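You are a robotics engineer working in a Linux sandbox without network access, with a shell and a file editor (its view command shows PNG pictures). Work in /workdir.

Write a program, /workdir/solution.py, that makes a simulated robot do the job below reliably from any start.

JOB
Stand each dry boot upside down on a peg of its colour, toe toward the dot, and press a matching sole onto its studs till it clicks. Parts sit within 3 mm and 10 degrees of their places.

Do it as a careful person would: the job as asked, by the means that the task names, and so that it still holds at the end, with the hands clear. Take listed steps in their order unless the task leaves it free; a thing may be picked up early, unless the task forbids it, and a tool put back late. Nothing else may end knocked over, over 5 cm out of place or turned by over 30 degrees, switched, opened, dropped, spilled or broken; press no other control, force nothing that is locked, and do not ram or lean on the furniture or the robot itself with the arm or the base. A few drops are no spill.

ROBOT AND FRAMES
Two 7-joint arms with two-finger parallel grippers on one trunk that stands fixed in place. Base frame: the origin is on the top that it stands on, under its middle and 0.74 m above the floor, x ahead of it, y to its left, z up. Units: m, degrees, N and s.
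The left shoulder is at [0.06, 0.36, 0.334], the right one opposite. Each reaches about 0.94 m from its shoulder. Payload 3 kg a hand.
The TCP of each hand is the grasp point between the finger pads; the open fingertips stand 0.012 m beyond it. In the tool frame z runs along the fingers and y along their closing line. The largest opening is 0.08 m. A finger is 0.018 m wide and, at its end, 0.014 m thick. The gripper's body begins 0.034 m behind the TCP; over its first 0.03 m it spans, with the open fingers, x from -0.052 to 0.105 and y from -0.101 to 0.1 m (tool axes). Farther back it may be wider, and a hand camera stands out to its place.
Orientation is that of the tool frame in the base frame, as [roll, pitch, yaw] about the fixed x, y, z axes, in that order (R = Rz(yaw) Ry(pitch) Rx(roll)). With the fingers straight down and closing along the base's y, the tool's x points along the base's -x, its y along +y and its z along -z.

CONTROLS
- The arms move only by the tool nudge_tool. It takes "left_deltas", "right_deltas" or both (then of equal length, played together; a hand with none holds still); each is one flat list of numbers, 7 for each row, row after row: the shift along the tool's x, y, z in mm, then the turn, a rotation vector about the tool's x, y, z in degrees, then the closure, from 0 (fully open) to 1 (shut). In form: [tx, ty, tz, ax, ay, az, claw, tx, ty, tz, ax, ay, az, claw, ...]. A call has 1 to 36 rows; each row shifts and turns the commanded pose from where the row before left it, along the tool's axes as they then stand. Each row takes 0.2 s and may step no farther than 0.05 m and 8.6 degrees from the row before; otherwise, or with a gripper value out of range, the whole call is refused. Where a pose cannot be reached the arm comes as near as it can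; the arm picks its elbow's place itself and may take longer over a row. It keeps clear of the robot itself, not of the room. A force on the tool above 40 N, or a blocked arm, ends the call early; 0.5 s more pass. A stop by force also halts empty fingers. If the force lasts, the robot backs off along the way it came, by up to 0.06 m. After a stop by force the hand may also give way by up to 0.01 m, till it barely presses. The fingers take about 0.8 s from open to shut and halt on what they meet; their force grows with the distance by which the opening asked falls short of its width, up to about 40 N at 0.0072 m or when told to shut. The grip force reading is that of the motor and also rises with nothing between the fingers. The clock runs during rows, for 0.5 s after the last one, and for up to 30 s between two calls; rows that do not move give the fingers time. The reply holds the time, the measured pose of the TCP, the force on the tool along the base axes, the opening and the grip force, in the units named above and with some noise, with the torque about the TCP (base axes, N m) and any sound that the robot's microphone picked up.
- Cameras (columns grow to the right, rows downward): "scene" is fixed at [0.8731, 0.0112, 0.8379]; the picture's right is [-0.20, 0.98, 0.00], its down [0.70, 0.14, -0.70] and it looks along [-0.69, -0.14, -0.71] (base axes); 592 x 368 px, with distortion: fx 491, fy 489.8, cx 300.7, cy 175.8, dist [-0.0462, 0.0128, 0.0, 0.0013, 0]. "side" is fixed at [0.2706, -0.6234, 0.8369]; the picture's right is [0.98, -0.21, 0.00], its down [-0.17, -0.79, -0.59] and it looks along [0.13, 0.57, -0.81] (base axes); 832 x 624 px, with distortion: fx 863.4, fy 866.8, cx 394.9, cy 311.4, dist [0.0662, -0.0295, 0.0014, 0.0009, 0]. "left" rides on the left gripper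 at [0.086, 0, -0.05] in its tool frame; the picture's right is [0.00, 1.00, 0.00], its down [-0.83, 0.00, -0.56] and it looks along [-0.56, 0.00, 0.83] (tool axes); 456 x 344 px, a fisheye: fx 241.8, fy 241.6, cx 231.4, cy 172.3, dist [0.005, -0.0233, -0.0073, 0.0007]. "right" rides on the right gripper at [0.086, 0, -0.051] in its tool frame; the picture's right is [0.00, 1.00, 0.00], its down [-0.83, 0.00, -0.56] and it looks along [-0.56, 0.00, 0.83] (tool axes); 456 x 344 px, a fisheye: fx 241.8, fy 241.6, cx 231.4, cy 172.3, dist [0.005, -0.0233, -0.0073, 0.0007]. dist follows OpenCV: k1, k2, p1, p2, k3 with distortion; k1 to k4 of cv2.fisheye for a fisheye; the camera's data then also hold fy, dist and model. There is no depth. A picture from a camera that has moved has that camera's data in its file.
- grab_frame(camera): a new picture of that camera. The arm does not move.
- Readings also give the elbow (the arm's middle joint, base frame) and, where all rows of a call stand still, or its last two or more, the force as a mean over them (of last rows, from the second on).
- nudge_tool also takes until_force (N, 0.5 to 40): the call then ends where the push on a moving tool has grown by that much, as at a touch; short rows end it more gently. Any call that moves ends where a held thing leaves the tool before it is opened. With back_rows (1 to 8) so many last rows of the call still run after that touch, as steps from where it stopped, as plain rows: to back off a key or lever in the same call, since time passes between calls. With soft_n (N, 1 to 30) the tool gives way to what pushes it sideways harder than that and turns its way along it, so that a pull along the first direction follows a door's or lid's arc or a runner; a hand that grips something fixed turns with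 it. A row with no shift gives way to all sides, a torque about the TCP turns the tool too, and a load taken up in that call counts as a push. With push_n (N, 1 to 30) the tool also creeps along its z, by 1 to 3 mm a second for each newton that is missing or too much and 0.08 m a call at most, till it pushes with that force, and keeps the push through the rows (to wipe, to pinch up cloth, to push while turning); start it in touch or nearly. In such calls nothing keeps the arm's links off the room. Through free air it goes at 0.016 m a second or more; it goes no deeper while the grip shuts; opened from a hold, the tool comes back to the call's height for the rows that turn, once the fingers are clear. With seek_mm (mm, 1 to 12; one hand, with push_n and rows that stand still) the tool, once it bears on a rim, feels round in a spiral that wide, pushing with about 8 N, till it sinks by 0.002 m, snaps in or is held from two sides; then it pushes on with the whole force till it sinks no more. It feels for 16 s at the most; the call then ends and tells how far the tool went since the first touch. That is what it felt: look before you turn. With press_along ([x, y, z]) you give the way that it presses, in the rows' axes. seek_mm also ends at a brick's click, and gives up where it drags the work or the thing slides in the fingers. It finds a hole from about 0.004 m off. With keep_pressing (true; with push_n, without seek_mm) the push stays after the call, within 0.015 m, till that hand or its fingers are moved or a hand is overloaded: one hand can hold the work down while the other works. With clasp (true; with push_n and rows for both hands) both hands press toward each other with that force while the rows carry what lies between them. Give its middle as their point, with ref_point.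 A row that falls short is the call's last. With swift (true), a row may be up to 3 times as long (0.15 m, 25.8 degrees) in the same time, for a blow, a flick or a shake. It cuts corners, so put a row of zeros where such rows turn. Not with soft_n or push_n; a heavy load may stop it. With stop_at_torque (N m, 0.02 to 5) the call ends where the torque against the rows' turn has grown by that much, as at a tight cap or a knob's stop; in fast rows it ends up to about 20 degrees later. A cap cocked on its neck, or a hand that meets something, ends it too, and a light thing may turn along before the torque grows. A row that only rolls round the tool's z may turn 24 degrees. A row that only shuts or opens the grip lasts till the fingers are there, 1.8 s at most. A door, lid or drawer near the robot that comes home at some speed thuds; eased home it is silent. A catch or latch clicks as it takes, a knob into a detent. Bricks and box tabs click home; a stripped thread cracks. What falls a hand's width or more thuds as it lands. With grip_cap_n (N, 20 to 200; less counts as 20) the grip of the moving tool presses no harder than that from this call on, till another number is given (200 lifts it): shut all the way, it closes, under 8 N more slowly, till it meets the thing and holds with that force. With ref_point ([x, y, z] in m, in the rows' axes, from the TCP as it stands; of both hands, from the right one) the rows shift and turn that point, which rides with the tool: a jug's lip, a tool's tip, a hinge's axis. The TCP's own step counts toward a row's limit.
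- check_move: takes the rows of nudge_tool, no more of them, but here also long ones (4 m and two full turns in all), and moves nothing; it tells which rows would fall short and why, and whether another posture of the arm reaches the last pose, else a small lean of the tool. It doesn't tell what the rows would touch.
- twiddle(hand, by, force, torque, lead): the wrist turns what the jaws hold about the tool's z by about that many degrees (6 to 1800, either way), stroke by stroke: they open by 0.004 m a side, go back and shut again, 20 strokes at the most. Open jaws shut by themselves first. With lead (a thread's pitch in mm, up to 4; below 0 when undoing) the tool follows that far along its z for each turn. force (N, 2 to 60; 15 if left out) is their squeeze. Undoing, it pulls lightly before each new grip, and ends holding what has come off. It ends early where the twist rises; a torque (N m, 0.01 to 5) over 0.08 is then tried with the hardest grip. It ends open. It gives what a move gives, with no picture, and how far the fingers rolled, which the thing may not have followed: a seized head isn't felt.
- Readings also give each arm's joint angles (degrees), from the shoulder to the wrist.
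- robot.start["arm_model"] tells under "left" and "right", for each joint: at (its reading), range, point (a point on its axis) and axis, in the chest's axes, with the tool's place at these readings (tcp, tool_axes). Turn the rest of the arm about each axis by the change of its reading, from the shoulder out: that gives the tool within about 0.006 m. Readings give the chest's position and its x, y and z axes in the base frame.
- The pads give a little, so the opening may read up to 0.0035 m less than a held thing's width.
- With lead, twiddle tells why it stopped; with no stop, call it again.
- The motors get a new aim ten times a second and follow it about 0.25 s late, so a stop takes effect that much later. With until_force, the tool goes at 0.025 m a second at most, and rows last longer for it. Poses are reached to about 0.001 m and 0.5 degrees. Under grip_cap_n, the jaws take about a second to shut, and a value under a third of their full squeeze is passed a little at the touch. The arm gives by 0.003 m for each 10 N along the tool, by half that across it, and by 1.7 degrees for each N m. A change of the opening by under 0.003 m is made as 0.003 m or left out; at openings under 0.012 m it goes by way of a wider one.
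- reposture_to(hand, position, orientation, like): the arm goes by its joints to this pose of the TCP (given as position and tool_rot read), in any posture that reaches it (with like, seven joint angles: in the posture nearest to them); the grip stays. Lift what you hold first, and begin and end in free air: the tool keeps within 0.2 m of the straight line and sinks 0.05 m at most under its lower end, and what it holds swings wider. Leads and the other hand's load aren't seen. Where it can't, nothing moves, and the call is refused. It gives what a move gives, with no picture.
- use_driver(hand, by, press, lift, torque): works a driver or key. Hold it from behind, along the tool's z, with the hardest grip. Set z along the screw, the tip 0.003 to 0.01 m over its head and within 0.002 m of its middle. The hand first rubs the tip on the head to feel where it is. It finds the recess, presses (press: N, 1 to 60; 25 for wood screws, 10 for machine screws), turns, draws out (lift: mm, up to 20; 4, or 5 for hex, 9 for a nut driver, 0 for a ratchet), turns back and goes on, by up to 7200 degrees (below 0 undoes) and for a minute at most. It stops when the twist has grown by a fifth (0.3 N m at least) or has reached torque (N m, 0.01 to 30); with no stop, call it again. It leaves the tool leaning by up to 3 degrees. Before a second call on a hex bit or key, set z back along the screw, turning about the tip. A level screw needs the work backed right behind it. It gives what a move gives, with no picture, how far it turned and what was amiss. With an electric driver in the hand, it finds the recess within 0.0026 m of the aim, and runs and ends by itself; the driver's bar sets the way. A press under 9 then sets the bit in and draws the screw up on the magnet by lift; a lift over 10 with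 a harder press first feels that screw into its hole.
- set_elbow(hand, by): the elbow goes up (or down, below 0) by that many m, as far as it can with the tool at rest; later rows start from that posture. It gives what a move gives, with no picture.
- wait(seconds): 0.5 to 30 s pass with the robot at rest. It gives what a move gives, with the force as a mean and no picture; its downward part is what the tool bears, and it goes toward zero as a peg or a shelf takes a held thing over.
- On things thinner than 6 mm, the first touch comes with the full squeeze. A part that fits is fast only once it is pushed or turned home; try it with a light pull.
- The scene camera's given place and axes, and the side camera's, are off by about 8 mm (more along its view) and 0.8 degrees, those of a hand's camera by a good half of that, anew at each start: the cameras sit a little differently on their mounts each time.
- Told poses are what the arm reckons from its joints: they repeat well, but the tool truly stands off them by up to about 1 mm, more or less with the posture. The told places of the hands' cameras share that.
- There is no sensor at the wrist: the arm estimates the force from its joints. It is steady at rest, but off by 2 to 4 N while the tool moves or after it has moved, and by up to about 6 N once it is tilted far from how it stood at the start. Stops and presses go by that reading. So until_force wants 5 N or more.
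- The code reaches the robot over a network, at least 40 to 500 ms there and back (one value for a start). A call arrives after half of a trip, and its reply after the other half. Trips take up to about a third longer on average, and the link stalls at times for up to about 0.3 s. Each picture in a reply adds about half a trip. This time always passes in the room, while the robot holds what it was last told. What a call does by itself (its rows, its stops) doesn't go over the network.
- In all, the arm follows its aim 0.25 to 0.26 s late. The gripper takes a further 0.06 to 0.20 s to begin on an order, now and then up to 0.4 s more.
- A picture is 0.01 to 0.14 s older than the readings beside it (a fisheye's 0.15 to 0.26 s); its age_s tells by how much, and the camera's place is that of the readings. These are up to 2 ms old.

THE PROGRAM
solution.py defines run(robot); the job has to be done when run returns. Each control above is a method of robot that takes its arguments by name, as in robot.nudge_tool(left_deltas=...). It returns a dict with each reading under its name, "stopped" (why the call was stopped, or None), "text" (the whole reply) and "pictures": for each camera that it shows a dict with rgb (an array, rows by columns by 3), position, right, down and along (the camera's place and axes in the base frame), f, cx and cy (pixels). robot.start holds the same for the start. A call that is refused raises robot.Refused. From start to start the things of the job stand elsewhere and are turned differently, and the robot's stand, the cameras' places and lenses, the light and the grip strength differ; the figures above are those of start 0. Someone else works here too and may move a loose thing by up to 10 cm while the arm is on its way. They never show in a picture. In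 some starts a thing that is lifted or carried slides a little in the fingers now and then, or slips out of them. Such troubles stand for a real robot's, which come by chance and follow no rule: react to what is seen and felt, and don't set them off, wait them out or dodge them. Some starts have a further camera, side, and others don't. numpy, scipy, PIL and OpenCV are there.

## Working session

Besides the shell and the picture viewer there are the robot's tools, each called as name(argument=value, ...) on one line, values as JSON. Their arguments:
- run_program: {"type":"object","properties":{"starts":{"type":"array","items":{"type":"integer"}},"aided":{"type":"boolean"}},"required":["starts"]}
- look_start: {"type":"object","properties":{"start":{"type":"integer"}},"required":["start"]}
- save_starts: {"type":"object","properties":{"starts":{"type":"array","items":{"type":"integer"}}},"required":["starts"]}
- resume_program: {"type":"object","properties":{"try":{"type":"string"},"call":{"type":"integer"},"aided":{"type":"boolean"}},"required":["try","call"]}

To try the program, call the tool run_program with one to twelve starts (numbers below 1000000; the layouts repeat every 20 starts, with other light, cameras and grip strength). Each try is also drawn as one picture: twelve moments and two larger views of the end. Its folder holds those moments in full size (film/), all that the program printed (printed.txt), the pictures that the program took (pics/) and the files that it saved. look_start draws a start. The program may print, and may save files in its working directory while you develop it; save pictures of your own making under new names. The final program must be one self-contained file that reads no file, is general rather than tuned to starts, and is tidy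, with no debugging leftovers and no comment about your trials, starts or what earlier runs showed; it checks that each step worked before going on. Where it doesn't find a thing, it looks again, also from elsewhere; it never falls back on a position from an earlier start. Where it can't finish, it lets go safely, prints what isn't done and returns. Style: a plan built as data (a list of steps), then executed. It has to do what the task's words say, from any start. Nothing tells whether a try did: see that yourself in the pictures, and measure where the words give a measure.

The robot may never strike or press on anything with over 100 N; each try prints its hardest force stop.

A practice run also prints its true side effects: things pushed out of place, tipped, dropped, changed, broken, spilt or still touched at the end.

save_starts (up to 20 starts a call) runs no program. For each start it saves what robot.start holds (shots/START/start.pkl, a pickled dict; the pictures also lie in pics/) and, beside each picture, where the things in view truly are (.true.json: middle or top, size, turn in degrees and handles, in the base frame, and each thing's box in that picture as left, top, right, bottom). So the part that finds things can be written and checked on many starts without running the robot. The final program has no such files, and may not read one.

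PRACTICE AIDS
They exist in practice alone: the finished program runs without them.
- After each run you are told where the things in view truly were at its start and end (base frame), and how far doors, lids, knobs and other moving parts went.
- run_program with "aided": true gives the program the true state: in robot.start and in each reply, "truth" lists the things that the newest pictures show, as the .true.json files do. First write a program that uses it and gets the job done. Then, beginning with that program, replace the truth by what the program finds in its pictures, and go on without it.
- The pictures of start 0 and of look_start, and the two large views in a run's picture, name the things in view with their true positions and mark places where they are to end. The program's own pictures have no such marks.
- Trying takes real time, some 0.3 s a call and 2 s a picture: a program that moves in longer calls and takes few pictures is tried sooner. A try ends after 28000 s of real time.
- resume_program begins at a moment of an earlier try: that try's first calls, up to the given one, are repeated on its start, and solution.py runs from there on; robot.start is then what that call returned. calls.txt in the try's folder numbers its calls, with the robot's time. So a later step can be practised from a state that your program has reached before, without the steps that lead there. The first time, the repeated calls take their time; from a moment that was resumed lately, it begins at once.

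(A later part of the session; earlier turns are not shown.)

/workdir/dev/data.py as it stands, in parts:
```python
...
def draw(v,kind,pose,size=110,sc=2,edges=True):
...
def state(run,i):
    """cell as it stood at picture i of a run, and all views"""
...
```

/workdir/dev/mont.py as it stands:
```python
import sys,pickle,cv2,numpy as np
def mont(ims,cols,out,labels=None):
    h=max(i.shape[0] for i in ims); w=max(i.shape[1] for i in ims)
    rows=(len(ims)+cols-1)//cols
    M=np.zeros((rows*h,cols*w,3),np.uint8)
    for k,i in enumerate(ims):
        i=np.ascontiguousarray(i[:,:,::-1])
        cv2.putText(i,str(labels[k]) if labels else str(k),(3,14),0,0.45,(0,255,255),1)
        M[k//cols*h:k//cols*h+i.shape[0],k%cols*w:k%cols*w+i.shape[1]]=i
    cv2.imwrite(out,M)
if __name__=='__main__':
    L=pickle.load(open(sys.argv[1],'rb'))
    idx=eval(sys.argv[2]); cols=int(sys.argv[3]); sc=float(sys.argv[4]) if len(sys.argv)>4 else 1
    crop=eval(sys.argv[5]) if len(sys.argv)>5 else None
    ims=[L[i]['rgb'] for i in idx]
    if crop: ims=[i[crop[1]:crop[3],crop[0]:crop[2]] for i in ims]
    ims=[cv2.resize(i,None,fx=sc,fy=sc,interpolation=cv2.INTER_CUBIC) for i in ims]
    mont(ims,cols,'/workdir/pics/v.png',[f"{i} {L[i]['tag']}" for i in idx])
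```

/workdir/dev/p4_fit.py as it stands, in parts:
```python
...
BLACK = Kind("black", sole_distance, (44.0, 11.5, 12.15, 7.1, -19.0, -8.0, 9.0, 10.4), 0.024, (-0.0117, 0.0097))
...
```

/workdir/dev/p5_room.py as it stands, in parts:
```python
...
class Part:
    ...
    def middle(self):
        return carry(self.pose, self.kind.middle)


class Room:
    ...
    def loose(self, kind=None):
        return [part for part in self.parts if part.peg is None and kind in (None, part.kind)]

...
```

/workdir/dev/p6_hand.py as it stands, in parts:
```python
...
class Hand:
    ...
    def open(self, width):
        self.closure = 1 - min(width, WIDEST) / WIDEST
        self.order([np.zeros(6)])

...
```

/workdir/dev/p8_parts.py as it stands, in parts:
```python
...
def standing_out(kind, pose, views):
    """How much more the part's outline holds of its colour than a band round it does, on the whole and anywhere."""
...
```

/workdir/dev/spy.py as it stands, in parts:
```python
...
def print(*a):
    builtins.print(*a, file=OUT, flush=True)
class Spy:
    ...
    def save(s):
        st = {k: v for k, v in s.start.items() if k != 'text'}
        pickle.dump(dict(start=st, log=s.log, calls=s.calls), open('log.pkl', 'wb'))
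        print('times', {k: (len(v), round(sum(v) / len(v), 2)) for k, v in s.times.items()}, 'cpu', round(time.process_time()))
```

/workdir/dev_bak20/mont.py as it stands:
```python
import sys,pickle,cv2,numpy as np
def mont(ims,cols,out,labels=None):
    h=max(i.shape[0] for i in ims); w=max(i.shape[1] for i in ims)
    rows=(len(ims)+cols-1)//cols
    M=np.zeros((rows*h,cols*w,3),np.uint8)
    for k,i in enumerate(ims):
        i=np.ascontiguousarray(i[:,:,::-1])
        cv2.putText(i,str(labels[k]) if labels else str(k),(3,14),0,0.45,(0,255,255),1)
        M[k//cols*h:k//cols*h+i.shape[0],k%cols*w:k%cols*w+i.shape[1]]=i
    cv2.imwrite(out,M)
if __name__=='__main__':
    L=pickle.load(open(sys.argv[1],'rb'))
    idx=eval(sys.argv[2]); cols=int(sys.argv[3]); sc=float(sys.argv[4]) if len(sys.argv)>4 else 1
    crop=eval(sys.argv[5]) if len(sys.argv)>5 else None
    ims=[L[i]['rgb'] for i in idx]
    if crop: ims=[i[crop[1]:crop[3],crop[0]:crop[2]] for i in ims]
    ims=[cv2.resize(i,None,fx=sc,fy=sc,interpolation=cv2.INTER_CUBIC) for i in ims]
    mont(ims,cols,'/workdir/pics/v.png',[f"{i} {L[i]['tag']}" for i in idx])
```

```bash
cd /workdir/dev; cat p4_fit.py p3_see.py
```

```text
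# ---------------------------------------------------------------- the parts' shapes


def boot_distance(points, shape):
    """Distance (m) to a boot: x toward the toe, z from the underside up the shaft's axis."""
    heel, toe, heel_long, toe_long, heel_wide, toe_wide, heel_high, toe_high, heel_z, toe_z, \
        ankle_long, rim_long, ankle_wide, rim_wide, height, blend = shape
    x, y, z = np.moveaxis(points * 1000, -1, 0)
    s = np.clip((x - heel) / (toe - heel), 0, 1)
    long, wide = heel_long + s * (toe_long - heel_long), heel_wide + s * (toe_wide - heel_wide)
    high = heel_high + s * (toe_high - heel_high)
    a, b, c = (x - heel - s * (toe - heel)) / long, y / wide, (z - heel_z - s * (toe_z - heel_z)) / high
    norm = np.sqrt(a * a + b * b + c * c) + 1e-9
    foot = (norm - 1) * norm / np.sqrt((a / long) ** 2 + (b / wide) ** 2 + (c / high) ** 2 + 1e-12)
    s = np.clip(2 * z / height - 1, 0, 1)
    long, wide = ankle_long + s * (rim_long - ankle_long), ankle_wide + s * (rim_wide - ankle_wide)
    norm = np.hypot(x / long, y / wide) + 1e-9
    shaft = np.maximum((norm - 1) * norm / (np.hypot(x / long ** 2, y / wide ** 2) + 1e-9), 0.2 * height - z)
    body = np.minimum(foot, shaft) - np.maximum(blend - np.abs(foot - shaft), 0) ** 2 / (4 * blend)
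    return np.maximum(body, np.abs(z - height / 2) - height / 2) / 1000


def sole_distance(points, shape):
    """Distance (m) to a sole: x toward the toe, z from the middle of its holed side to the tread."""
    length, heel_radius, toe_radius, thick, block_back, block_front, block_wide, height = shape
    x, y, z = np.moveaxis(points * 1000, -1, 0)
    heel, toe = heel_radius - length / 2, length / 2 - toe_radius
    s = np.clip((x - heel) / (toe - heel), 0, 1)
    rim = np.hypot(x - heel - s * (toe - heel), y) - heel_radius - s * (toe_radius - heel_radius)
    slab = np.maximum(rim, np.abs(z - thick / 2) - thick / 2)
    block = np.maximum(np.maximum(x - block_front, block_back - x), np.abs(y) - block_wide)
    return np.minimum(slab, np.maximum(block, np.maximum(z - height, 2 - z))) / 1000


def graze(distance, middle, eyes, rays):
    """For each ray in a part's frame: how near it comes to the surface, and where."""
    depth = np.sum((middle - eyes) * rays, 1)
    for span, count in ((0.026, 19), (0.003, 9), (0.0007, 5)):
        depths = depth[:, None] + np.linspace(-span, span, count)
        near = distance(eyes[:, None] + depths[..., None] * rays[:, None])
        depth = depths[np.arange(len(depth)), near.argmin(1)]
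    return near.min(1), eyes + depth[:, None] * rays


class Kind:
    """A sort of part: its colour, its shape, and the x of its two studs or holes."""

    def __init__(self, colour, distance, shape, width, joints):
        self.colour, self.width, self.joints = colour, width, np.array(joints)
        self.distance = functools.partial(distance, shape=shape)
        self.is_boot = distance is boot_distance
        self.name = colour + (" boot" if self.is_boot else " sole")
        grid = np.mgrid[-24:32:0.8, -14:14:0.8, -1:42:0.8].reshape(3, -1).T / 1000
        depth = self.distance(grid)
        self.middle = grid[depth < 0].mean(0)
        self.filling = np.random.default_rng(0).permutation(grid[(depth < -0.0005) & (depth > -0.002)])[:70]
        skin = grid[np.abs(depth) < 0.0006]
        skin = skin - self.distance(skin)[:, None] * self.normals(skin)
        radius = width / 2
        if self.is_boot:
            self.height, toe = shape[14] / 1000, (shape[1] + shape[3]) / 1000
            pieces = skin[:, 2] < 0.65 * width, skin[:, 0] < radius
            self.balls = np.vstack([balls(0.006 * Z, (self.height - 0.007) * Z, radius, 4),
                                    balls([radius / 2, 0, 0.006], [toe - radius, 0, 0.006], radius, 2)])
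            self.rests = turn(X, 90), turn(X, -90), turn(X, 180), turn(Y, -90)
        else:
            self.height, self.length = shape[7] / 1000, shape[0] / 1000
            end = self.length / 2 - 0.007
            pieces = skin[:, 2] < shape[3] / 1000 + 0.0001, skin[:, 0] < shape[5] / 1000
            self.balls = np.vstack([balls([-end, y, 0.0055], [end, y, 0.0055], 0.0055, 5)
                                    for y in (radius - 0.0055, 0.0055 - radius)])
            self.rests = np.eye(3), turn(X, 180) @ turn(Y, -6), turn(X, 90), turn(X, -90)
        ways = unit(np.random.default_rng(0).normal(size=(3, 400)).T)
        self.hulls = [skin[piece][np.unique((skin[piece] @ ways.T).argmax(0))] for piece in pieces]

    def normals(self, points):
        nudge = 2e-4 * np.eye(3)
        return unit(self.distance(points[:, None] + nudge) - self.distance(points[:, None] - nudge))

    def lowest(self, pose):
        return carry(pose, np.vstack(self.hulls))[:, 2].min()

    def silhouette(self, pose, view):
        mask = np.zeros(view.light.shape, np.uint8)
        for hull in self.hulls:
            corners = np.round(16 * view.project(carry(pose, hull))).astype(np.int32)
            cv2.fillConvexPoly(mask, cv2.convexHull(corners), 1, shift=4)
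        return mask


BLUE = Kind("blue", boot_distance, (-0.6, 17.6, 13.2, 11.6, 11.5, 11.5, 11.3, 11.2, 6.5, 5.4,
                                    10.9, 12.4, 11.0, 11.2, 39.7, 3.1), 0.022, (-0.0033, 0.0182))
PINK = Kind("pink", boot_distance, (0.0, 14.8, 11.3, 9.7, 9.5, 9.3, 9.5, 9.5, 4.9, 4.4,
                                    9.0, 10.3, 9.0, 9.5, 30.5, 3.8), 0.018, (-0.0027, 0.0151))
BLACK = Kind("black", sole_distance, (44.0, 11.5, 12.15, 7.1, -19.0, -8.0, 9.0, 10.4), 0.024, (-0.0117, 0.0097))
BROWN = Kind("brown", sole_distance, (36.6, 9.55, 10.1, 7.1, -15.7, -6.7, 7.4, 10.4), 0.020, (-0.0097, 0.0081))
KINDS = BLUE, PINK, BLACK, BROWN
BOOT_FOR = {"blue": BLUE, "pink": PINK}
SOLE_FOR = {"blue": BLACK, "pink": BROWN}


def edge_rays(kind, pose, view, reach):
    """The rays of the edges found near the outline that the part has at a pose, and how many were sought."""
    mask = kind.silhouette(pose, view)
    inner = (mask * view.free) > 0
    if inner.sum() < 30:
        return np.zeros((0, 3)), 0
    line = max(cv2.findContours(mask, cv2.RETR_EXTERNAL, cv2.CHAIN_APPROX_NONE)[0], key=len)[:, 0]
    line = gaussian_filter1d(line.astype(float), 1.5, axis=0, mode="wrap")
    outward = unit(np.roll(line, -2, 0) - np.roll(line, 2, 0))[:, ::-1] * [-1, 1]
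    every = 1 + len(line) // 130
    line, outward = line[::every], outward[::every]
    likeness = view.outline_likeness(kind.colour, np.percentile(view.light[inner], 60))
    pixels, seen = view.edges(likeness, line, outward, max(2, round(reach / view.pixel_size(pose[:3, 3]))))
    sought = sample(view.free, [line + 3 * outward, line - 3 * outward]).min(0) > 0
    return view.rays(pixels[seen]), sought.sum()


def best_of(fits):
    return max(fits, key=lambda option: option[1])


def rather(unlikely, likely):
    """Of two fits, the likely one unless the other is clearly better."""
    return unlikely if unlikely[1] > likely[1] + 0.1 else likely


FIT_ROUNDS = (0.0025, (0.0015, 0.001, 0.0007)), (0.0015, (0.0007, 0.0005, 0.0005))


def fit(kind, prior, spread, views, reach=0.004, play=1e-6):
    """The pose whose outline lies on the edges, and how well (0 to 1).

    spread is the prior's, in mm and degrees along and about the part's axes. Blur makes a part seem a little
    fatter or thinner, and each view may be off its place by some play (m); both are fitted along."""
    sizes = np.r_[np.array(spread[:3]) / 1000, np.radians(spread[3:]), 0.0002, [play] * 3 * len(views)]
    pose, fatter, offsets = prior, 0.0, np.zeros((len(views), 3))
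    for reach, scales in ((reach, (reach, reach / 2, 0.0015)), *FIT_ROUNDS):
        found = [edge_rays(kind, shifted(pose, offset), view, reach) for view, offset in zip(views, offsets)]
        if sum(len(rays) for rays, _ in found) < 12:
            return pose, 0.0
        rays, sought = np.vstack([rays for rays, _ in found]), sum(count for _, count in found)
        source = np.repeat(np.eye(len(views)), [len(rays) for rays, _ in found], axis=0)
        for scale in scales:
            eyes = source @ ([view.eye for view in views] - offsets)
            miss, points = graze(kind.distance, kind.middle, carry(inverse(pose), eyes), rays @ pose[:3, :3])
            miss, normals = miss - fatter, kind.normals(points)
            by_view = (source[:, :, None] * (normals @ pose[:3, :3].T)[:, None]).reshape(len(miss), -1)
            slope = -np.c_[normals, np.cross(points, normals), np.ones(len(miss)), by_view]
            weight = 1 / (1 + (miss / scale) ** 2) ** 2 / 0.0007 ** 2
            off_prior = np.r_[untwist(inverse(prior) @ pose), fatter, offsets.ravel()]
            pull = slope.T @ (weight * miss) + off_prior / sizes ** 2
            step = -np.linalg.solve(slope.T @ (weight[:, None] * slope) + np.diag(1 / sizes ** 2), pull)
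            pose, fatter, offsets = pose @ twist(step[:6]), fatter + step[6], offsets + step[7:].reshape(-1, 3)
    grain = 0.0002 + 0.001 * np.linalg.norm(eyes - pose[:3, 3], axis=1)
    return pose, np.sum(1 / (1 + (miss / grain) ** 2)) / max(sought, len(miss))


# ---------------------------------------------------------------- pictures


class Camera:
    """Where a hand's camera sits in the tool's frame, and the tint that the grey mat has in it."""

    def __init__(self, mount):
        self.mount, self.told_mount, self.white = mount, mount, np.zeros(2, np.float32)


def sample(image, pixels):
    """The image's values at a table of pixels; nought outside it."""
    pixels = np.asarray(pixels, np.float32)
    return cv2.remap(image, pixels[..., 0], pixels[..., 1], cv2.INTER_LINEAR)


def ramp(value, low, high):
    return np.clip((value - low) / (high - low), 0, 1)


class View:
    """One picture of a hand camera, placed by the tool's pose and the camera's mount."""

    def __init__(self, picture, tool, opening, camera):
        self.rgb = picture["rgb"].astype(np.float32)
        self.focal = np.array([picture["f"], picture["fy"]])
        self.middle = np.array([picture["cx"], picture["cy"]])
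        self.lens = np.r_[np.array(picture["dist"])[::-1], 1.0]
        self.tool, self.opening, self.camera = tool, opening, camera
        logs = np.log(cv2.GaussianBlur(self.rgb, (0, 0), 0.8) + 4)
        self.raw_tint, self.light = logs[..., ::2] - logs[..., 1:2], logs.mean(-1)

    @property
    def axes(self):
        return self.tool[:3, :3] @ self.camera.mount[:3, :3]

    @property
    def eye(self):
        return carry(self.tool, self.camera.mount[:3, 3])

    @property
    def tint(self):
        """Log red over green and log blue over green, against the mat's."""
        return self.raw_tint - self.camera.white

    def pixel_size(self, point):
        return np.linalg.norm(point - self.eye) / self.focal[0]

    def project(self, points):
        q = (np.asarray(points) - self.eye) @ self.axes
        radius = np.hypot(q[..., 0], q[..., 1]) + 1e-12
        angle = np.minimum(np.arctan2(radius, q[..., 2]), 1.35)
        return q[..., :2] * (angle * np.polyval(self.lens, angle ** 2) / radius)[..., None] * self.focal + self.middle

    def rays(self, pixels):
        m = (np.asarray(pixels) - self.middle) / self.focal
        bent = np.linalg.norm(m, axis=-1) + 1e-12
        angle = bent
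        for _ in range(10):
            angle = np.minimum(bent / np.polyval(self.lens, angle ** 2), 1.35)
        return np.concatenate([m * (np.sin(angle) / bent)[..., None], np.cos(angle)[..., None]], -1) @ self.axes.T

    def on_level(self, pixels, z):
        rays = self.rays(pixels)
        return self.eye + rays * ((z - self.eye[2]) / np.minimum(rays[..., 2], -1e-3))[..., None]

    def free(self):
        """Where the picture shows the room, and not the fingers or the lens's rim."""
        rows, columns = self.rgb.shape[:2]
        v, u = np.mgrid[:rows, :columns]
        mask = (np.hypot(u - self.middle[0], v - self.middle[1]) < 0.98 * self.focal[0]).astype(np.uint8)
        mask[:2], mask[:, :2], mask[:, -2:], mask[int(0.92 * rows):] = 0, 0, 0, 0
        pieces = [[(0, 0.012), (0.014, 0.012), (0, -0.007), (0.014, -0.007)],
                  [(0.004, -0.005), (0.014, -0.003), (0.012, -0.021), (0.026, -0.021)],
                  [(0.010, -0.019), (0.027, -0.019), (0, -0.04), (0.027, -0.04)]]
        for side, piece in itertools.product((-1, 1), pieces):
            corners = [(x, side * (self.opening / 2 + y), z) for y, z in piece for x in (-0.0105, 0.0105)]
            hull = cv2.convexHull(np.round(self.project(carry(self.tool, corners))).astype(np.int32))
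            cv2.fillConvexPoly(mask, hull, 0)
        return cv2.erode(mask, np.ones((5, 5), np.uint8))

    def without(self, parts):
        """A copy of the view in which the pixels that some parts cover do not count."""
        view = copy.copy(self)
        for part in parts:
            view.free = view.free * (1 - cv2.dilate(part.kind.silhouette(part.pose, view), np.ones((5, 5))))
        return view

    def sees(self, points):
        return sample(self.free, self.project(points).reshape(1, -1, 2))[0] > 0

    def likeness(self, colour, dark=None):
        """From 0 to 1, how much each pixel has a colour; dark is the log brightness of black."""
        red, blue = np.moveaxis(self.tint, -1, 0)
        if colour == "blue":
            return ramp(-red, 0.03, 0.12) * ramp(blue, -0.14, -0.02)
        if colour == "pink":
            return ramp(red, 0.10, 0.28) * ramp(blue, -0.20, -0.02)
        if colour == "brown":
            return ramp(red, 0.16, 0.32) * ramp(red + blue, -0.07, 0.04) * ramp(-blue, 0.06, 0.20)
        if colour == "wood":
            return ramp(red, 0.12, 0.22) * ramp(-blue, 0.18, 0.28)
        if colour == "mark":
            return ramp(blue, -0.32, 0.0)
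        if colour == "mat":
            return ramp(-np.abs(red), -0.08, -0.04) * ramp(-np.abs(blue), -0.12, -0.03)
        if dark is None:
            size = int(0.05 / self.pixel_size(self.on_level(self.middle, 0))) + 9
            ground = cv2.morphologyEx(cv2.erode(self.light, np.ones((3, 3))), cv2.MORPH_CLOSE, np.ones((size, size)))
            dark = ground - 0.45
        return (ramp(dark - self.light, -0.45, 0) * ramp(blue, -0.14, -0.02) * ramp(-red, -0.2, -0.1)
                * ramp(red, -0.09, -0.03) * (0.4 + 0.6 * ramp(red, -0.01, 0.04)))

    def outline_likeness(self, colour, inner):
        """A wider likeness that takes in the shaded sides of a part whose log brightness is inner."""
        red, blue = np.moveaxis(self.tint, -1, 0)
        if colour == "blue":
            return ramp(-red - 0.45 * blue, 0.03, 0.11) * ramp(0.3 * blue - red, -0.03, 0.03)
        if colour == "black":
            return np.maximum(self.likeness(colour, inner), ramp(inner - self.light, -0.2, 0.1))
        return self.likeness(colour)

    def edges(self, likeness, pixels, outward, reach):
        """Near each pixel, along outward: where a thing of the likeness ends, and whether that was seen well."""
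        steps = np.arange(-reach - 4, reach + 4.1, 0.5)
        lines = pixels[:, None] + steps[:, None] * outward[:, None]
        like = sample(likeness.astype(np.float32), lines)
        colours = np.log(sample(self.rgb, lines) + 4)
        colours = colours - 0.6 * colours.mean(-1, keepdims=True)
        drop = convolve1d(like, np.r_[-np.ones(7), 0, np.ones(7)] / 7, axis=1)
        sharp = np.linalg.norm(gaussian_filter1d(colours, 1.8, axis=1, order=1), axis=-1)
        near = np.exp(-0.5 * (steps / (1.2 * reach)) ** 2) * (np.abs(steps) <= reach)
        best = (np.maximum(drop, 0) * np.sqrt(sharp) * near).argmax(1)
        pixels = pixels + steps[best, None] * outward
        seen = (drop[np.arange(len(best)), best] > 0.12) & (np.abs(steps[best]) < reach)
        lines = pixels[:, None] + np.linspace(-3, 3, 25)[:, None] * outward[:, None]
        colours = sample(self.rgb, lines)
        colours = colours - 0.6 * colours.mean(-1, keepdims=True)
        inside, outside = colours[:, :4].mean(1), colours[:, -4:].mean(1)
        contrast = np.linalg.norm(inside - outside, axis=1)
        share = np.einsum("nsc,nc->ns", colours - outside[:, None], inside - outside) / (contrast[:, None] ** 2 + 1e-6)
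        pixels = pixels + (0.25 * ramp(share, 0.25, 0.75).sum(1) - 3.125)[:, None] * outward
        return pixels, seen & (contrast > 4) & (sample(self.free, lines).min(1) > 0)

    def disc_edges(self, likeness, centre, radius, reach):
        """Pixels on the rim of a level disc."""
        angles = np.linspace(0, 2 * np.pi, 28, endpoint=False)
        rim = self.project(centre + radius * np.c_[np.cos(angles), np.sin(angles), 0 * angles])
        outward = unit(np.roll(rim, 1, 0) - np.roll(rim, -1, 0))[:, ::-1] * [1, -1]
        outward *= np.sign(np.sum(outward * (rim - rim.mean(0))))
        pixels, seen = self.edges(likeness, rim, outward, max(2, round(reach / self.pixel_size(centre))))
        return pixels[seen]
```

```bash
cd /workdir/dev; grep -n "def standing_out" -A22 p*.py; grep -n "standing_out" p*.py; cat > t50.py <<'E'
exec(open('/workdir/dev/data.py').read())
cell,V=state('024_start1567',100)
print(len(V))
ims=[]
for i in (97,98,99,100):
    v=V[i]
    part=[p for p in cell.room.loose(BLACK) if p.middle[0]>0.3][0]
    print(i,v.d['cam'],v.d['tag'],standing_out(BLACK,part.pose,[v]))
    ims.append(v.rgb.astype(np.uint8))
    ims.append(cv2.resize(draw(v,BLACK,part.pose,size=114,sc=3),(456,344)))
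from PIL import Image
Image.fromarray(np.vstack([np.hstack(ims[:4]),np.hstack(ims[4:])])).save('/tmp/a.png')
E
python3 t50.py; cd ..; grep -h " pick " runs/02[34]*/trace.txt | awk '{print $6}' | sort -n | head -40 | tr '\n' ' '
```

```text
p8_parts.py:32:def standing_out(kind, pose, views):
p8_parts.py-33-    """How much more the part's outline holds of its colour than a band round it does, on the whole and anywhere."""
p8_parts.py-34-    values = []
p8_parts.py-35-    for view in views:
p8_parts.py-36-        mask, likeness = kind.silhouette(pose, view), view.likeness(kind.colour)
p8_parts.py-37-        away = cv2.distanceTransform(1 - mask, cv2.DIST_L2, 3)
p8_parts.py-38-        inside = likeness[mask * view.free > 0]
p8_parts.py-39-        band = likeness[(away > 2.5) & (away < 3 + 0.005 / view.pixel_size(pose[:3, 3])) & (view.free > 0)]
p8_parts.py-40-        if len(band) and len(inside):
p8_parts.py-41-            values.append(inside.mean() - (band.mean() + np.percentile(band, 93)) / 2)
p8_parts.py-42-    return np.mean(values) if values else 0.0
p8_parts.py-43-
p8_parts.py-44-
p8_parts.py-45-def resting_poses(kind, place, views, room):
p8_parts.py-46-    """For each way in which a part can lie or lean near a place, the two poses that best cover its colour."""
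p8_parts.py-47-    likenesses = [view.likeness(kind.colour).astype(np.float32) for view in views]
p8_parts.py-48-    shifts, yaws = np.mgrid[-3:4, -3:4, 0:1].reshape(3, -1).T * 0.003, np.arange(0, 360, 15)
p8_parts.py-49-    rests = [(rest, room.support(place)) for rest in kind.rests]
p8_parts.py-50-    if not kind.is_boot:
p8_parts.py-51-        lowest = min(room.support(place + 0.02 * way) for way in (X, -X, Y, -Y))
p8_parts.py-52-        rests += [(turn(axis, lean), lowest) for axis in (X, Y) for lean in (22, -22)]
p8_parts.py-53-    for rest, level in rests:
p8_parts.py-54-        middle = np.r_[place[:2], level - kind.lowest(frame(rest, -rest @ kind.middle))]
p10_job.py:174:    stays = gap(pose, fit(kind, pose, spread, views[-1:])[0])[0] < 0.002 and standing_out(kind, pose, views[-1:]) > 0.15
p10_job.py:175:    TRACE("pick", len(views), round(quality, 2), round(standing_out(kind, pose, views[-1:]), 2), untwist(inverse(part.pose) @ pose) * [1000, 1000, 1000, 57.3, 57.3, 57.3])
p8_parts.py:32:def standing_out(kind, pose, views):
p8_parts.py:75:    return pose, quality * ramp(standing_out(kind, pose, views), 0.1, 0.4)
p8_parts.py:116:            start = max(starts, key=lambda start: standing_out(kind, start, seen))
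p8_parts.py:117:            if standing_out(kind, start, seen) > 0.2:
p8_parts.py:119:                yield Part(kind, pose, quality * ramp(standing_out(kind, pose, seen), 0.1, 0.4))
p8_parts.py:127:        if again or seen and standing_out(part.kind, part.pose, seen) < 0.1:
146
97 left  0.49021602
98 right  0.3476937
99 right  0.08251873
100 left  -0.10037759
-0.09 0.0 0.0 0.0 0.0 0.09 0.1 0.11 0.11 0.12 0.12 0.12 0.12 0.12 0.12 0.13 0.25 0.26 0.31 0.33 0.34 0.37 0.37 0.38 0.38 0.38 0.39 0.4 0.4 0.41 0.42 0.42 0.43 0.43 0.43 0.44 0.44 0.45 0.45 0.46 
```

View /tmp/a.png

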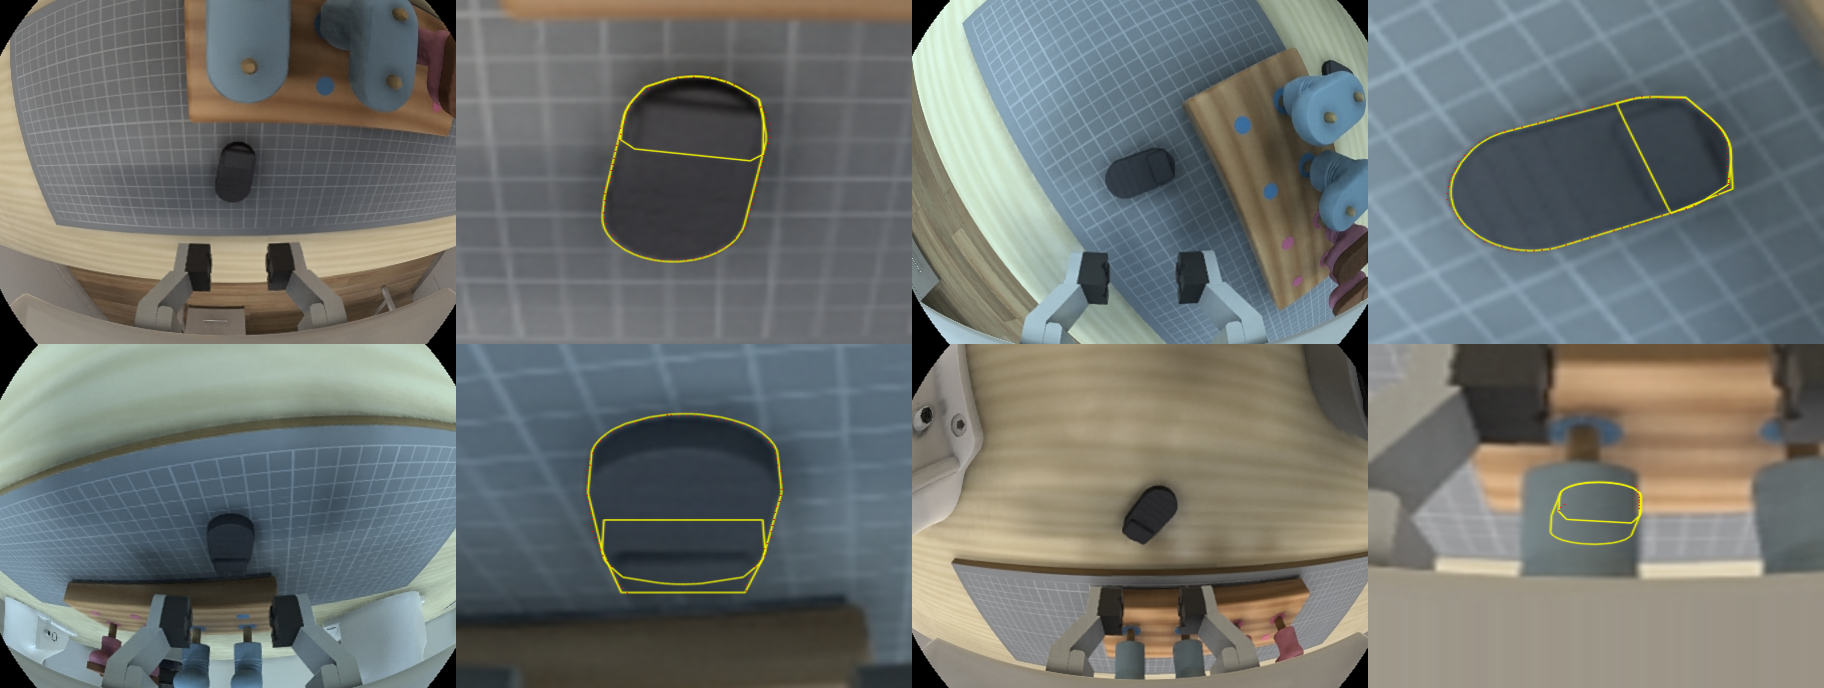

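```bash
cd /workdir; grep -H " pick " runs/0[12]*/trace.txt | awk '$7<0.3' | grep -v 024_start1567 | cut -c1-160 | head -40
```

```text
runs/020_start177/trace.txt:  800 99 pick 1 0.79 0.28 [-0.08 -0.12  0.36  0.    0.    0.32]
runs/020_start21/trace.txt:  780 102 pick 1 0.7 0.24 [-0.23  0.58  0.15 -0.   -0.   -0.56]
runs/020_start219/trace.txt:  161 24 pick 2 0.5 0.0 [ 0.24 -0.71  0.77 -0.25  0.76  0.83]
runs/020_start247/trace.txt:  1033 151 pick 1 0.78 0.25 [-0.38 -0.21  0.69 -0.   -0.    0.04]
runs/021_start21/trace.txt:  873 99 pick 1 0.75 0.29 [-0.12  0.47  0.76 -0.   -0.   -0.52]
runs/021_start247/trace.txt:  726 100 pick 1 0.73 0.27 [-0.44 -0.04  0.62  0.   -0.   -0.29]
runs/022_start1108/trace.txt:  155 24 pick 2 0.51 0.0 [ 0.33 -0.3   0.67 -0.03  0.1  -1.01]
runs/022_start1150/trace.txt:  289 41 pick 2 0.4 0.0 [-0.14  0.17 -0.01  0.33 -0.02  0.15]
runs/022_start1172/trace.txt:  815 115 pick 2 0.76 0.22 [ 0.08  0.08  0.13 -0.    0.    0.69]
runs/022_start1215/trace.txt:  717 98 pick 2 0.55 0.0 [0.27 0.63 0.09 0.   0.   0.27]
runs/023_start1043/trace.txt:  152 24 pick 2 0.52 0.0 [-0.67 -0.49  0.14 -0.76  0.3  -0.03]
runs/023_start1065/trace.txt:  865 124 pick 2 0.78 0.25 [ 0.2 -0.4 -0.3  0.  -0.  -1.2]
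runs/023_start1150/trace.txt:  388 53 pick 1 0.0 0.0 [0. 0. 0. 0. 0. 0.]
runs/023_start1261/trace.txt:  1122 118 pick 1 0.66 0.26 [ 0.1   0.57  0.25 -0.   -0.   -0.1 ]
runs/023_start1326/trace.txt:  262 42 pick 2 0.5 0.0 [ 0.81 -0.02  0.53 -0.26  0.05  0.27]
runs/024_start1632/trace.txt:  137 26 pick 2 0.0 0.0 [0. 0. 0. 0. 0. 0.]
runs/024_start1698/trace.txt:  637 96 pick 1 0.15 -0.09 [-1.8  0.1  0.1 -0.  -0.   1.1]
```

```bash
cd /workdir; for d in runs/024_*; do echo "== $d"; grep -E "^[a-z]|   @|SEEK|BOOT PUSH|SLID|not at|bring out" $d/trace.txt | grep -v "^times" | cut -c1-170 | head -24; done | grep -v 1567 | head -150
```

```text
== runs/024_start1500
  227 34 bring out ('right', 258, 0, 0.0195) None
  445 59 BOOT PUSH {} [-0.097  0.422  0.187] [-0.1, 3.6, 7.1]
  568 75 bring out ('left', 158, 39, 0.0366) ('left', 271, array([0.02  , 0.0346, 0.    ]))
  610 77 bring out ('left', 236, 11, 0.02) None
  751 95 SLID 0.94 [ 1.4  0.1  0.2  0.1 -0.5 -0.2]
  861 108 bring out ('right', 226, 31, 0.044) None
  910 112 bring out ('right', 257, 7, 0.024) None
all done
== runs/024_start1521
  164 26 SLID 0.79 [ 0.1 -4.5  0.8 -3.7  0.2  0.5]
  402 57 BOOT PUSH {} [-0.8 -1.   9. ] [-2.2, 3.4, 7.7]
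  404 57 BOOT PUSH {} [-0.8 -0.9  8.6] [-2.3, 1.2, 7.0]
   @ 415.5 call 240 nudge_tool stopped in row 8 (left hand): it sank and bears again, or is held from two sides; the commanded pose is now the measured one None
  416 57 BOOT PUSH {'seek_mm': 4} [-1.4 -3.   3.3] [0.4, 1.8, -1.1]
  463 65 SLID 0.59 [-0.01 -0.28  0.76  0.55 -0.05  0.05]
  503 70 BOOT PUSH {} [ 0.1 -0.2  1.4] [-1.9, -2.7, -0.8]
  590 82 bring out ('right', 180, 19, 0.02) ('left', 264, array([0.035 , 0.0606, 0.    ]))
   @ 625.4 call 367 nudge_tool stopped in row 10 (left hand): the force on the tool passed its limit at 40 N (the readings are from after the stop); the commanded pose is
  646 84 bring out ('left', 206, 11, 0.02) ('left', 270, array([0.035 , 0.0606, 0.    ]))
  767 94 bring out ('right', 230, 34, 0.044) None
  873 107 bring out ('left', 204, 31, 0.044) None
  899 110 SLID 0.88 [ 0.   0.  -0.1  3.9 -0.8  0. ]
  950 117 SLID 0.94 [ 3.2 -0.   0.7  0.  -0.3  0. ]
all done
== runs/024_start1542
  130 22 not at pink boot [ 0.32  -0.139  0.02 ] []
  142 24 bring out ('left', 202, 50, 0.0355) None
  276 38 BOOT PUSH {} [0.4 0.4 5.9] [1.6, -0.4, 2.7]
  278 38 BOOT PUSH {} [ 0.2  0.5 -1.2] [0.0, 1.1, 7.2]
  302 42 bring out ('right', 254, 0, 0.0195) None
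  853 110 bring out ('right', 250, 7, 0.024) None
  880 113 SLID 0.89 [-0.   0.1 -0.2  1.1  0.1  0.4]
all done
   @refused left [ -27   26   68  136   45   45 -191] [ 41   5  18 146  -2  29  61] [ 0.29  -0.034  0.142]
  592 73 bring out ('right', 250, 11, 0.02) None
  720 87 bring out ('right', 213, 19, 0.02) None
  804 95 SLID 0.91 [ 2.   0.1  0.2 -0.1  0.2 -0. ]
  845 99 bring out ('right', 246, 11, 0.024) None
press a sole onto blue boot 1: the black sole does not lie as it did
  965 111 bring out ('right', 246, 11, 0.024) None
press a sole onto blue boot 2: the black sole does not lie as it did
  1002 114 bring out ('right', 246, 11, 0.024) None
press a sole onto blue boot 2: the black sole does not lie as it did
  1039 117 bring out ('right', 246, 11, 0.024) None
press a sole onto blue boot 2: the black sole does not lie as it did
  1061 119 not at black sole [0.1   0.503 0.01 ] []
  1073 121 bring out ('right', 242, 11, 0.024) None
press a sole onto blue boot 2: the black sole does not lie as it did
  1111 124 bring out ('right', 246, 11, 0.024) None
press a sole onto blue boot 2: the black sole does not lie as it did
  1160 130 bring out ('right', 246, 11, 0.024) None
press a sole onto blue boot 2: the black sole does not lie as it did
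  1196 133 bring out ('right', 246, 11, 0.024) None
press a sole onto blue boot 2: the black sole does not lie as it did
  1234 136 bring out ('right', 246, 11, 0.024) None
press a sole onto blue boot 2: the black sole does not lie as it did
  1270 139 bring out ('right', 246, 11, 0.024) None
== runs/024_start1589
  246 35 bring out ('right', 253, 0, 0.0195) None
  377 49 SLID 0.72 [-2.1 -0.1 -0.8  0.5  1.1  0.3]
  613 78 bring out ('left', 245, 11, 0.02) None
  668 83 bring out ('right', 243, 11, 0.02) None
  690 85 SLID 0.97 [-0.  -0.   0.1  0.1 -1.3  0.1]
  751 92 SLID 0.9 [ 1.7 -0.   0.1 -0.1 -0.   0.2]
  862 105 bring out ('left', 234, 27, 0.044) None
  912 109 bring out ('left', 223, 19, 0.024) None
all done
== runs/024_start1610
  243 35 bring out ('right', 211, 36, 0.03528) None
  374 48 BOOT PUSH {} [ 0.3 -0.1 17.7] [-1.1, -5.6, 8.0]
   @ 377.3 call 197 nudge_tool stopped in row 8 (right hand): it sank and bears again, or is held from two sides; the commanded pose is now the measured one None
  377 48 BOOT PUSH {'seek_mm': 4} [-0.016 -0.746 -0.016] [0.1, 1.7, 2.1]
  487 61 BOOT PUSH {} [ 0.134 -0.411  0.584] [-1.5, 1.1, 7.4]
   @ 525.0 call 282 nudge_tool stopped in row 5 (left hand): the held thing left the tool; the commanded pose is now the measured one None
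stand blue boot 2 on its peg: the blue boot slipped out of the left hand
  636 81 bring out ('right', 236, 27, 0.0366) None
   @refused right [ 57 -14   9 158   4 -11  75] [ 86  23   0 130  -1  31  -3] [0.092 0.159 0.078]
   @refused right [ 75   4   1 144   4  10  34] [ 86  23   0 130  -1  31  -3] [0.092 0.159 0.078]
   @refused right [ 79  14   2 137   1  21  16] [ 86  23   0 130  -1  31  -3] [0.092 0.159 0.078]
   @refused right [ 79  18   5 133  -2  27   9] [ 86  23   0 130  -1  31  -3] [0.092 0.159 0.078]
   @refused right [ 79  20   6 132  -4  29   4] [ 86  23   0 130  -1  31  -3] [0.092 0.159 0.078]
a view was left out: no clear way for the right arm
  772 94 bring out ('left', 183, 14, 0.02) ('right', 260, array([0.  , 0.04, 0.  ]))
  806 96 bring out ('right', 224, 11, 0.02) None
  936 109 bring out ('left', 259, 7, 0.024) None
  1070 122 bring out ('right', 191, 39, 0.044) ('left', 277, array([0.02  , 0.0346, 0.    ]))
  1130 124 bring out ('left', 231, 11, 0.024) None
all done
== runs/024_start1632
  108 22 not at pink boot [ 0.368 -0.139  0.02 ] 0.31
  121 24 bring out ('right', 253, 0, 0.0195) None
stand pink boot 1 on its peg: the pink boot does not lie as it did
  144 28 not at pink boot [0.275 0.202 0.019] []
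   @refused left [ -51   22   85  140   45   51 -192] [ 41   2   9 149  -1  29  51] [0.339 0.022 0.142]
   @refused left [ -51   22   85  140   45   51 -192] [ -5  12  47 145  22  40 -70] [0.334 0.036 0.119]
  328 52 BOOT PUSH {} [ 0.324 -0.129 -0.181] [-0.3, 2.3, 9.5]
  373 60 SLID 0.39 [-0.   1.1  1.7  1.6 -0.2  0. ]
stand blue boot 1 on its peg: the blue boot has slid in the left hand
  616 96 bring out ('left', 212, 31, 0.0366) None
  762 118 bring out ('right', 253, 7, 0.024) None
all done
== runs/024_start1653
  228 35 bring out ('right', 206, 28, 0.03528) None
   @ 255.9 call 149 reposture_to stopped (right hand): the held thing left the tool; the commanded pose is now the measured one None
stand pink boot 2 on its peg: the pink boot slipped out of the right hand
  269 39 not at pink boot [0.31  0.201 0.014] []
  285 41 bring out ('right', 230, 11, 0.0195) None
   @refused left [ 53  15   2 145 -40  15  92] [  46  -10   -8  162  116   36 -125] [0.35  0.072 0.18 ]
  491 66 SLID 0.71 [ 4.2  0.1  0.8 -1.6 -5.2  0.1]
  752 101 bring out ('left', 209, 19, 0.024) ('right', 262, array([0.04, 0.  , 0.  ]))
   @ 791.7 call 468 nudge_tool stopped in row 10 (right hand): the force on the tool changed by as much as was asked; the commanded pose now lies on the row's line, as fa
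  808 103 bring out ('left', 221, 19, 0.024) None
  868 110 SLID 0.91 [ 2.6  0.   0.5 -0.2  0.5 -0. ]
  906 116 bring out ('left', 225, 7, 0.024) None
  955 120 bring out ('left', 249, 11, 0.024) None
all done
== runs/024_start1675
  233 34 bring out ('right', 259, 0, 0.0195) None
   @refused left [ -34   36   73  144   38   36 -192] [-28 -21  91 145  34  40  35] [ 0.289 -0.028  0.171]
  463 60 BOOT PUSH {} [-0.1  0.3 16.6] [0.1, -5.1, 8.4]
   @ 466.7 call 261 nudge_tool stopped in row 8 (right hand): it sank and bears again, or is held from two sides; the commanded pose is now the measured one None
  467 60 BOOT PUSH {'seek_mm': 4} [ 0.8 -2.5 -0.5] [-1.6, -1.1, 6.3]
  583 76 bring out ('left', 226, 27, 0.0366) None
  713 89 bring out None ('right', 295, array([0.  , 0.07, 0.  ]))
  762 91 bring out ('right', 238, 11, 0.02) None
  814 95 bring out ('right', 251, 11, 0.02) None
  1008 118 bring out ('right', 216, 19, 0.024) None
all done
== runs/024_start1698
   @refused left [104  -4 -52 144 128  22 101] [ 56   8  -1 141   0  32  55] [ 0.338 -0.034  0.143]
  576 91 bring out ('right', 218, 19, 0.024) None
  604 93 SLID 0.84 [-0.18  0.05  0.78 -0.07  0.3   0.14]
press a sole onto blue boot 1: the black sole does not lie as it did
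  714 107 bring out ('left', 230, 19, 0.024) None
all done
== runs/024_start1719
  120 22 not at pink boot [ 0.319 -0.088  0.02 ] []
   @refused left [ 47  12   7 155   2   1  -3] [  66   -3  -23  161  135   37 -187] [0.328 0.052 0.14 ]
  242 37 bring out ('right', 242, 0, 0.0195) None
  554 74 BOOT PUSH {} [ 0.077 -0.071 -0.571] [0.8, 0.5, 2.1]
  588 78 bring out None ('left', 256, array([-0.  , -0.07,  0.  ]))
  703 89 not at brown sole [ 0.126 -0.062  0.004] []
  732 92 bring out None ('left', 287, array([-0.  , -0.04,  0.  ]))
  781 94 bring out ('left', 239, 11, 0.02) None
  902 106 bring out ('right', 204, 27, 0.044) ('right', 284, array([0.  , 0.07, 0.  ]))
  949 108 bring out ('right', 225, 7, 0.024) None
  969 110 SLID 0.9 [-0.1 -0.1  0.2 -0.1 -1.2  0.4]
all done
== runs/024_start1736
```

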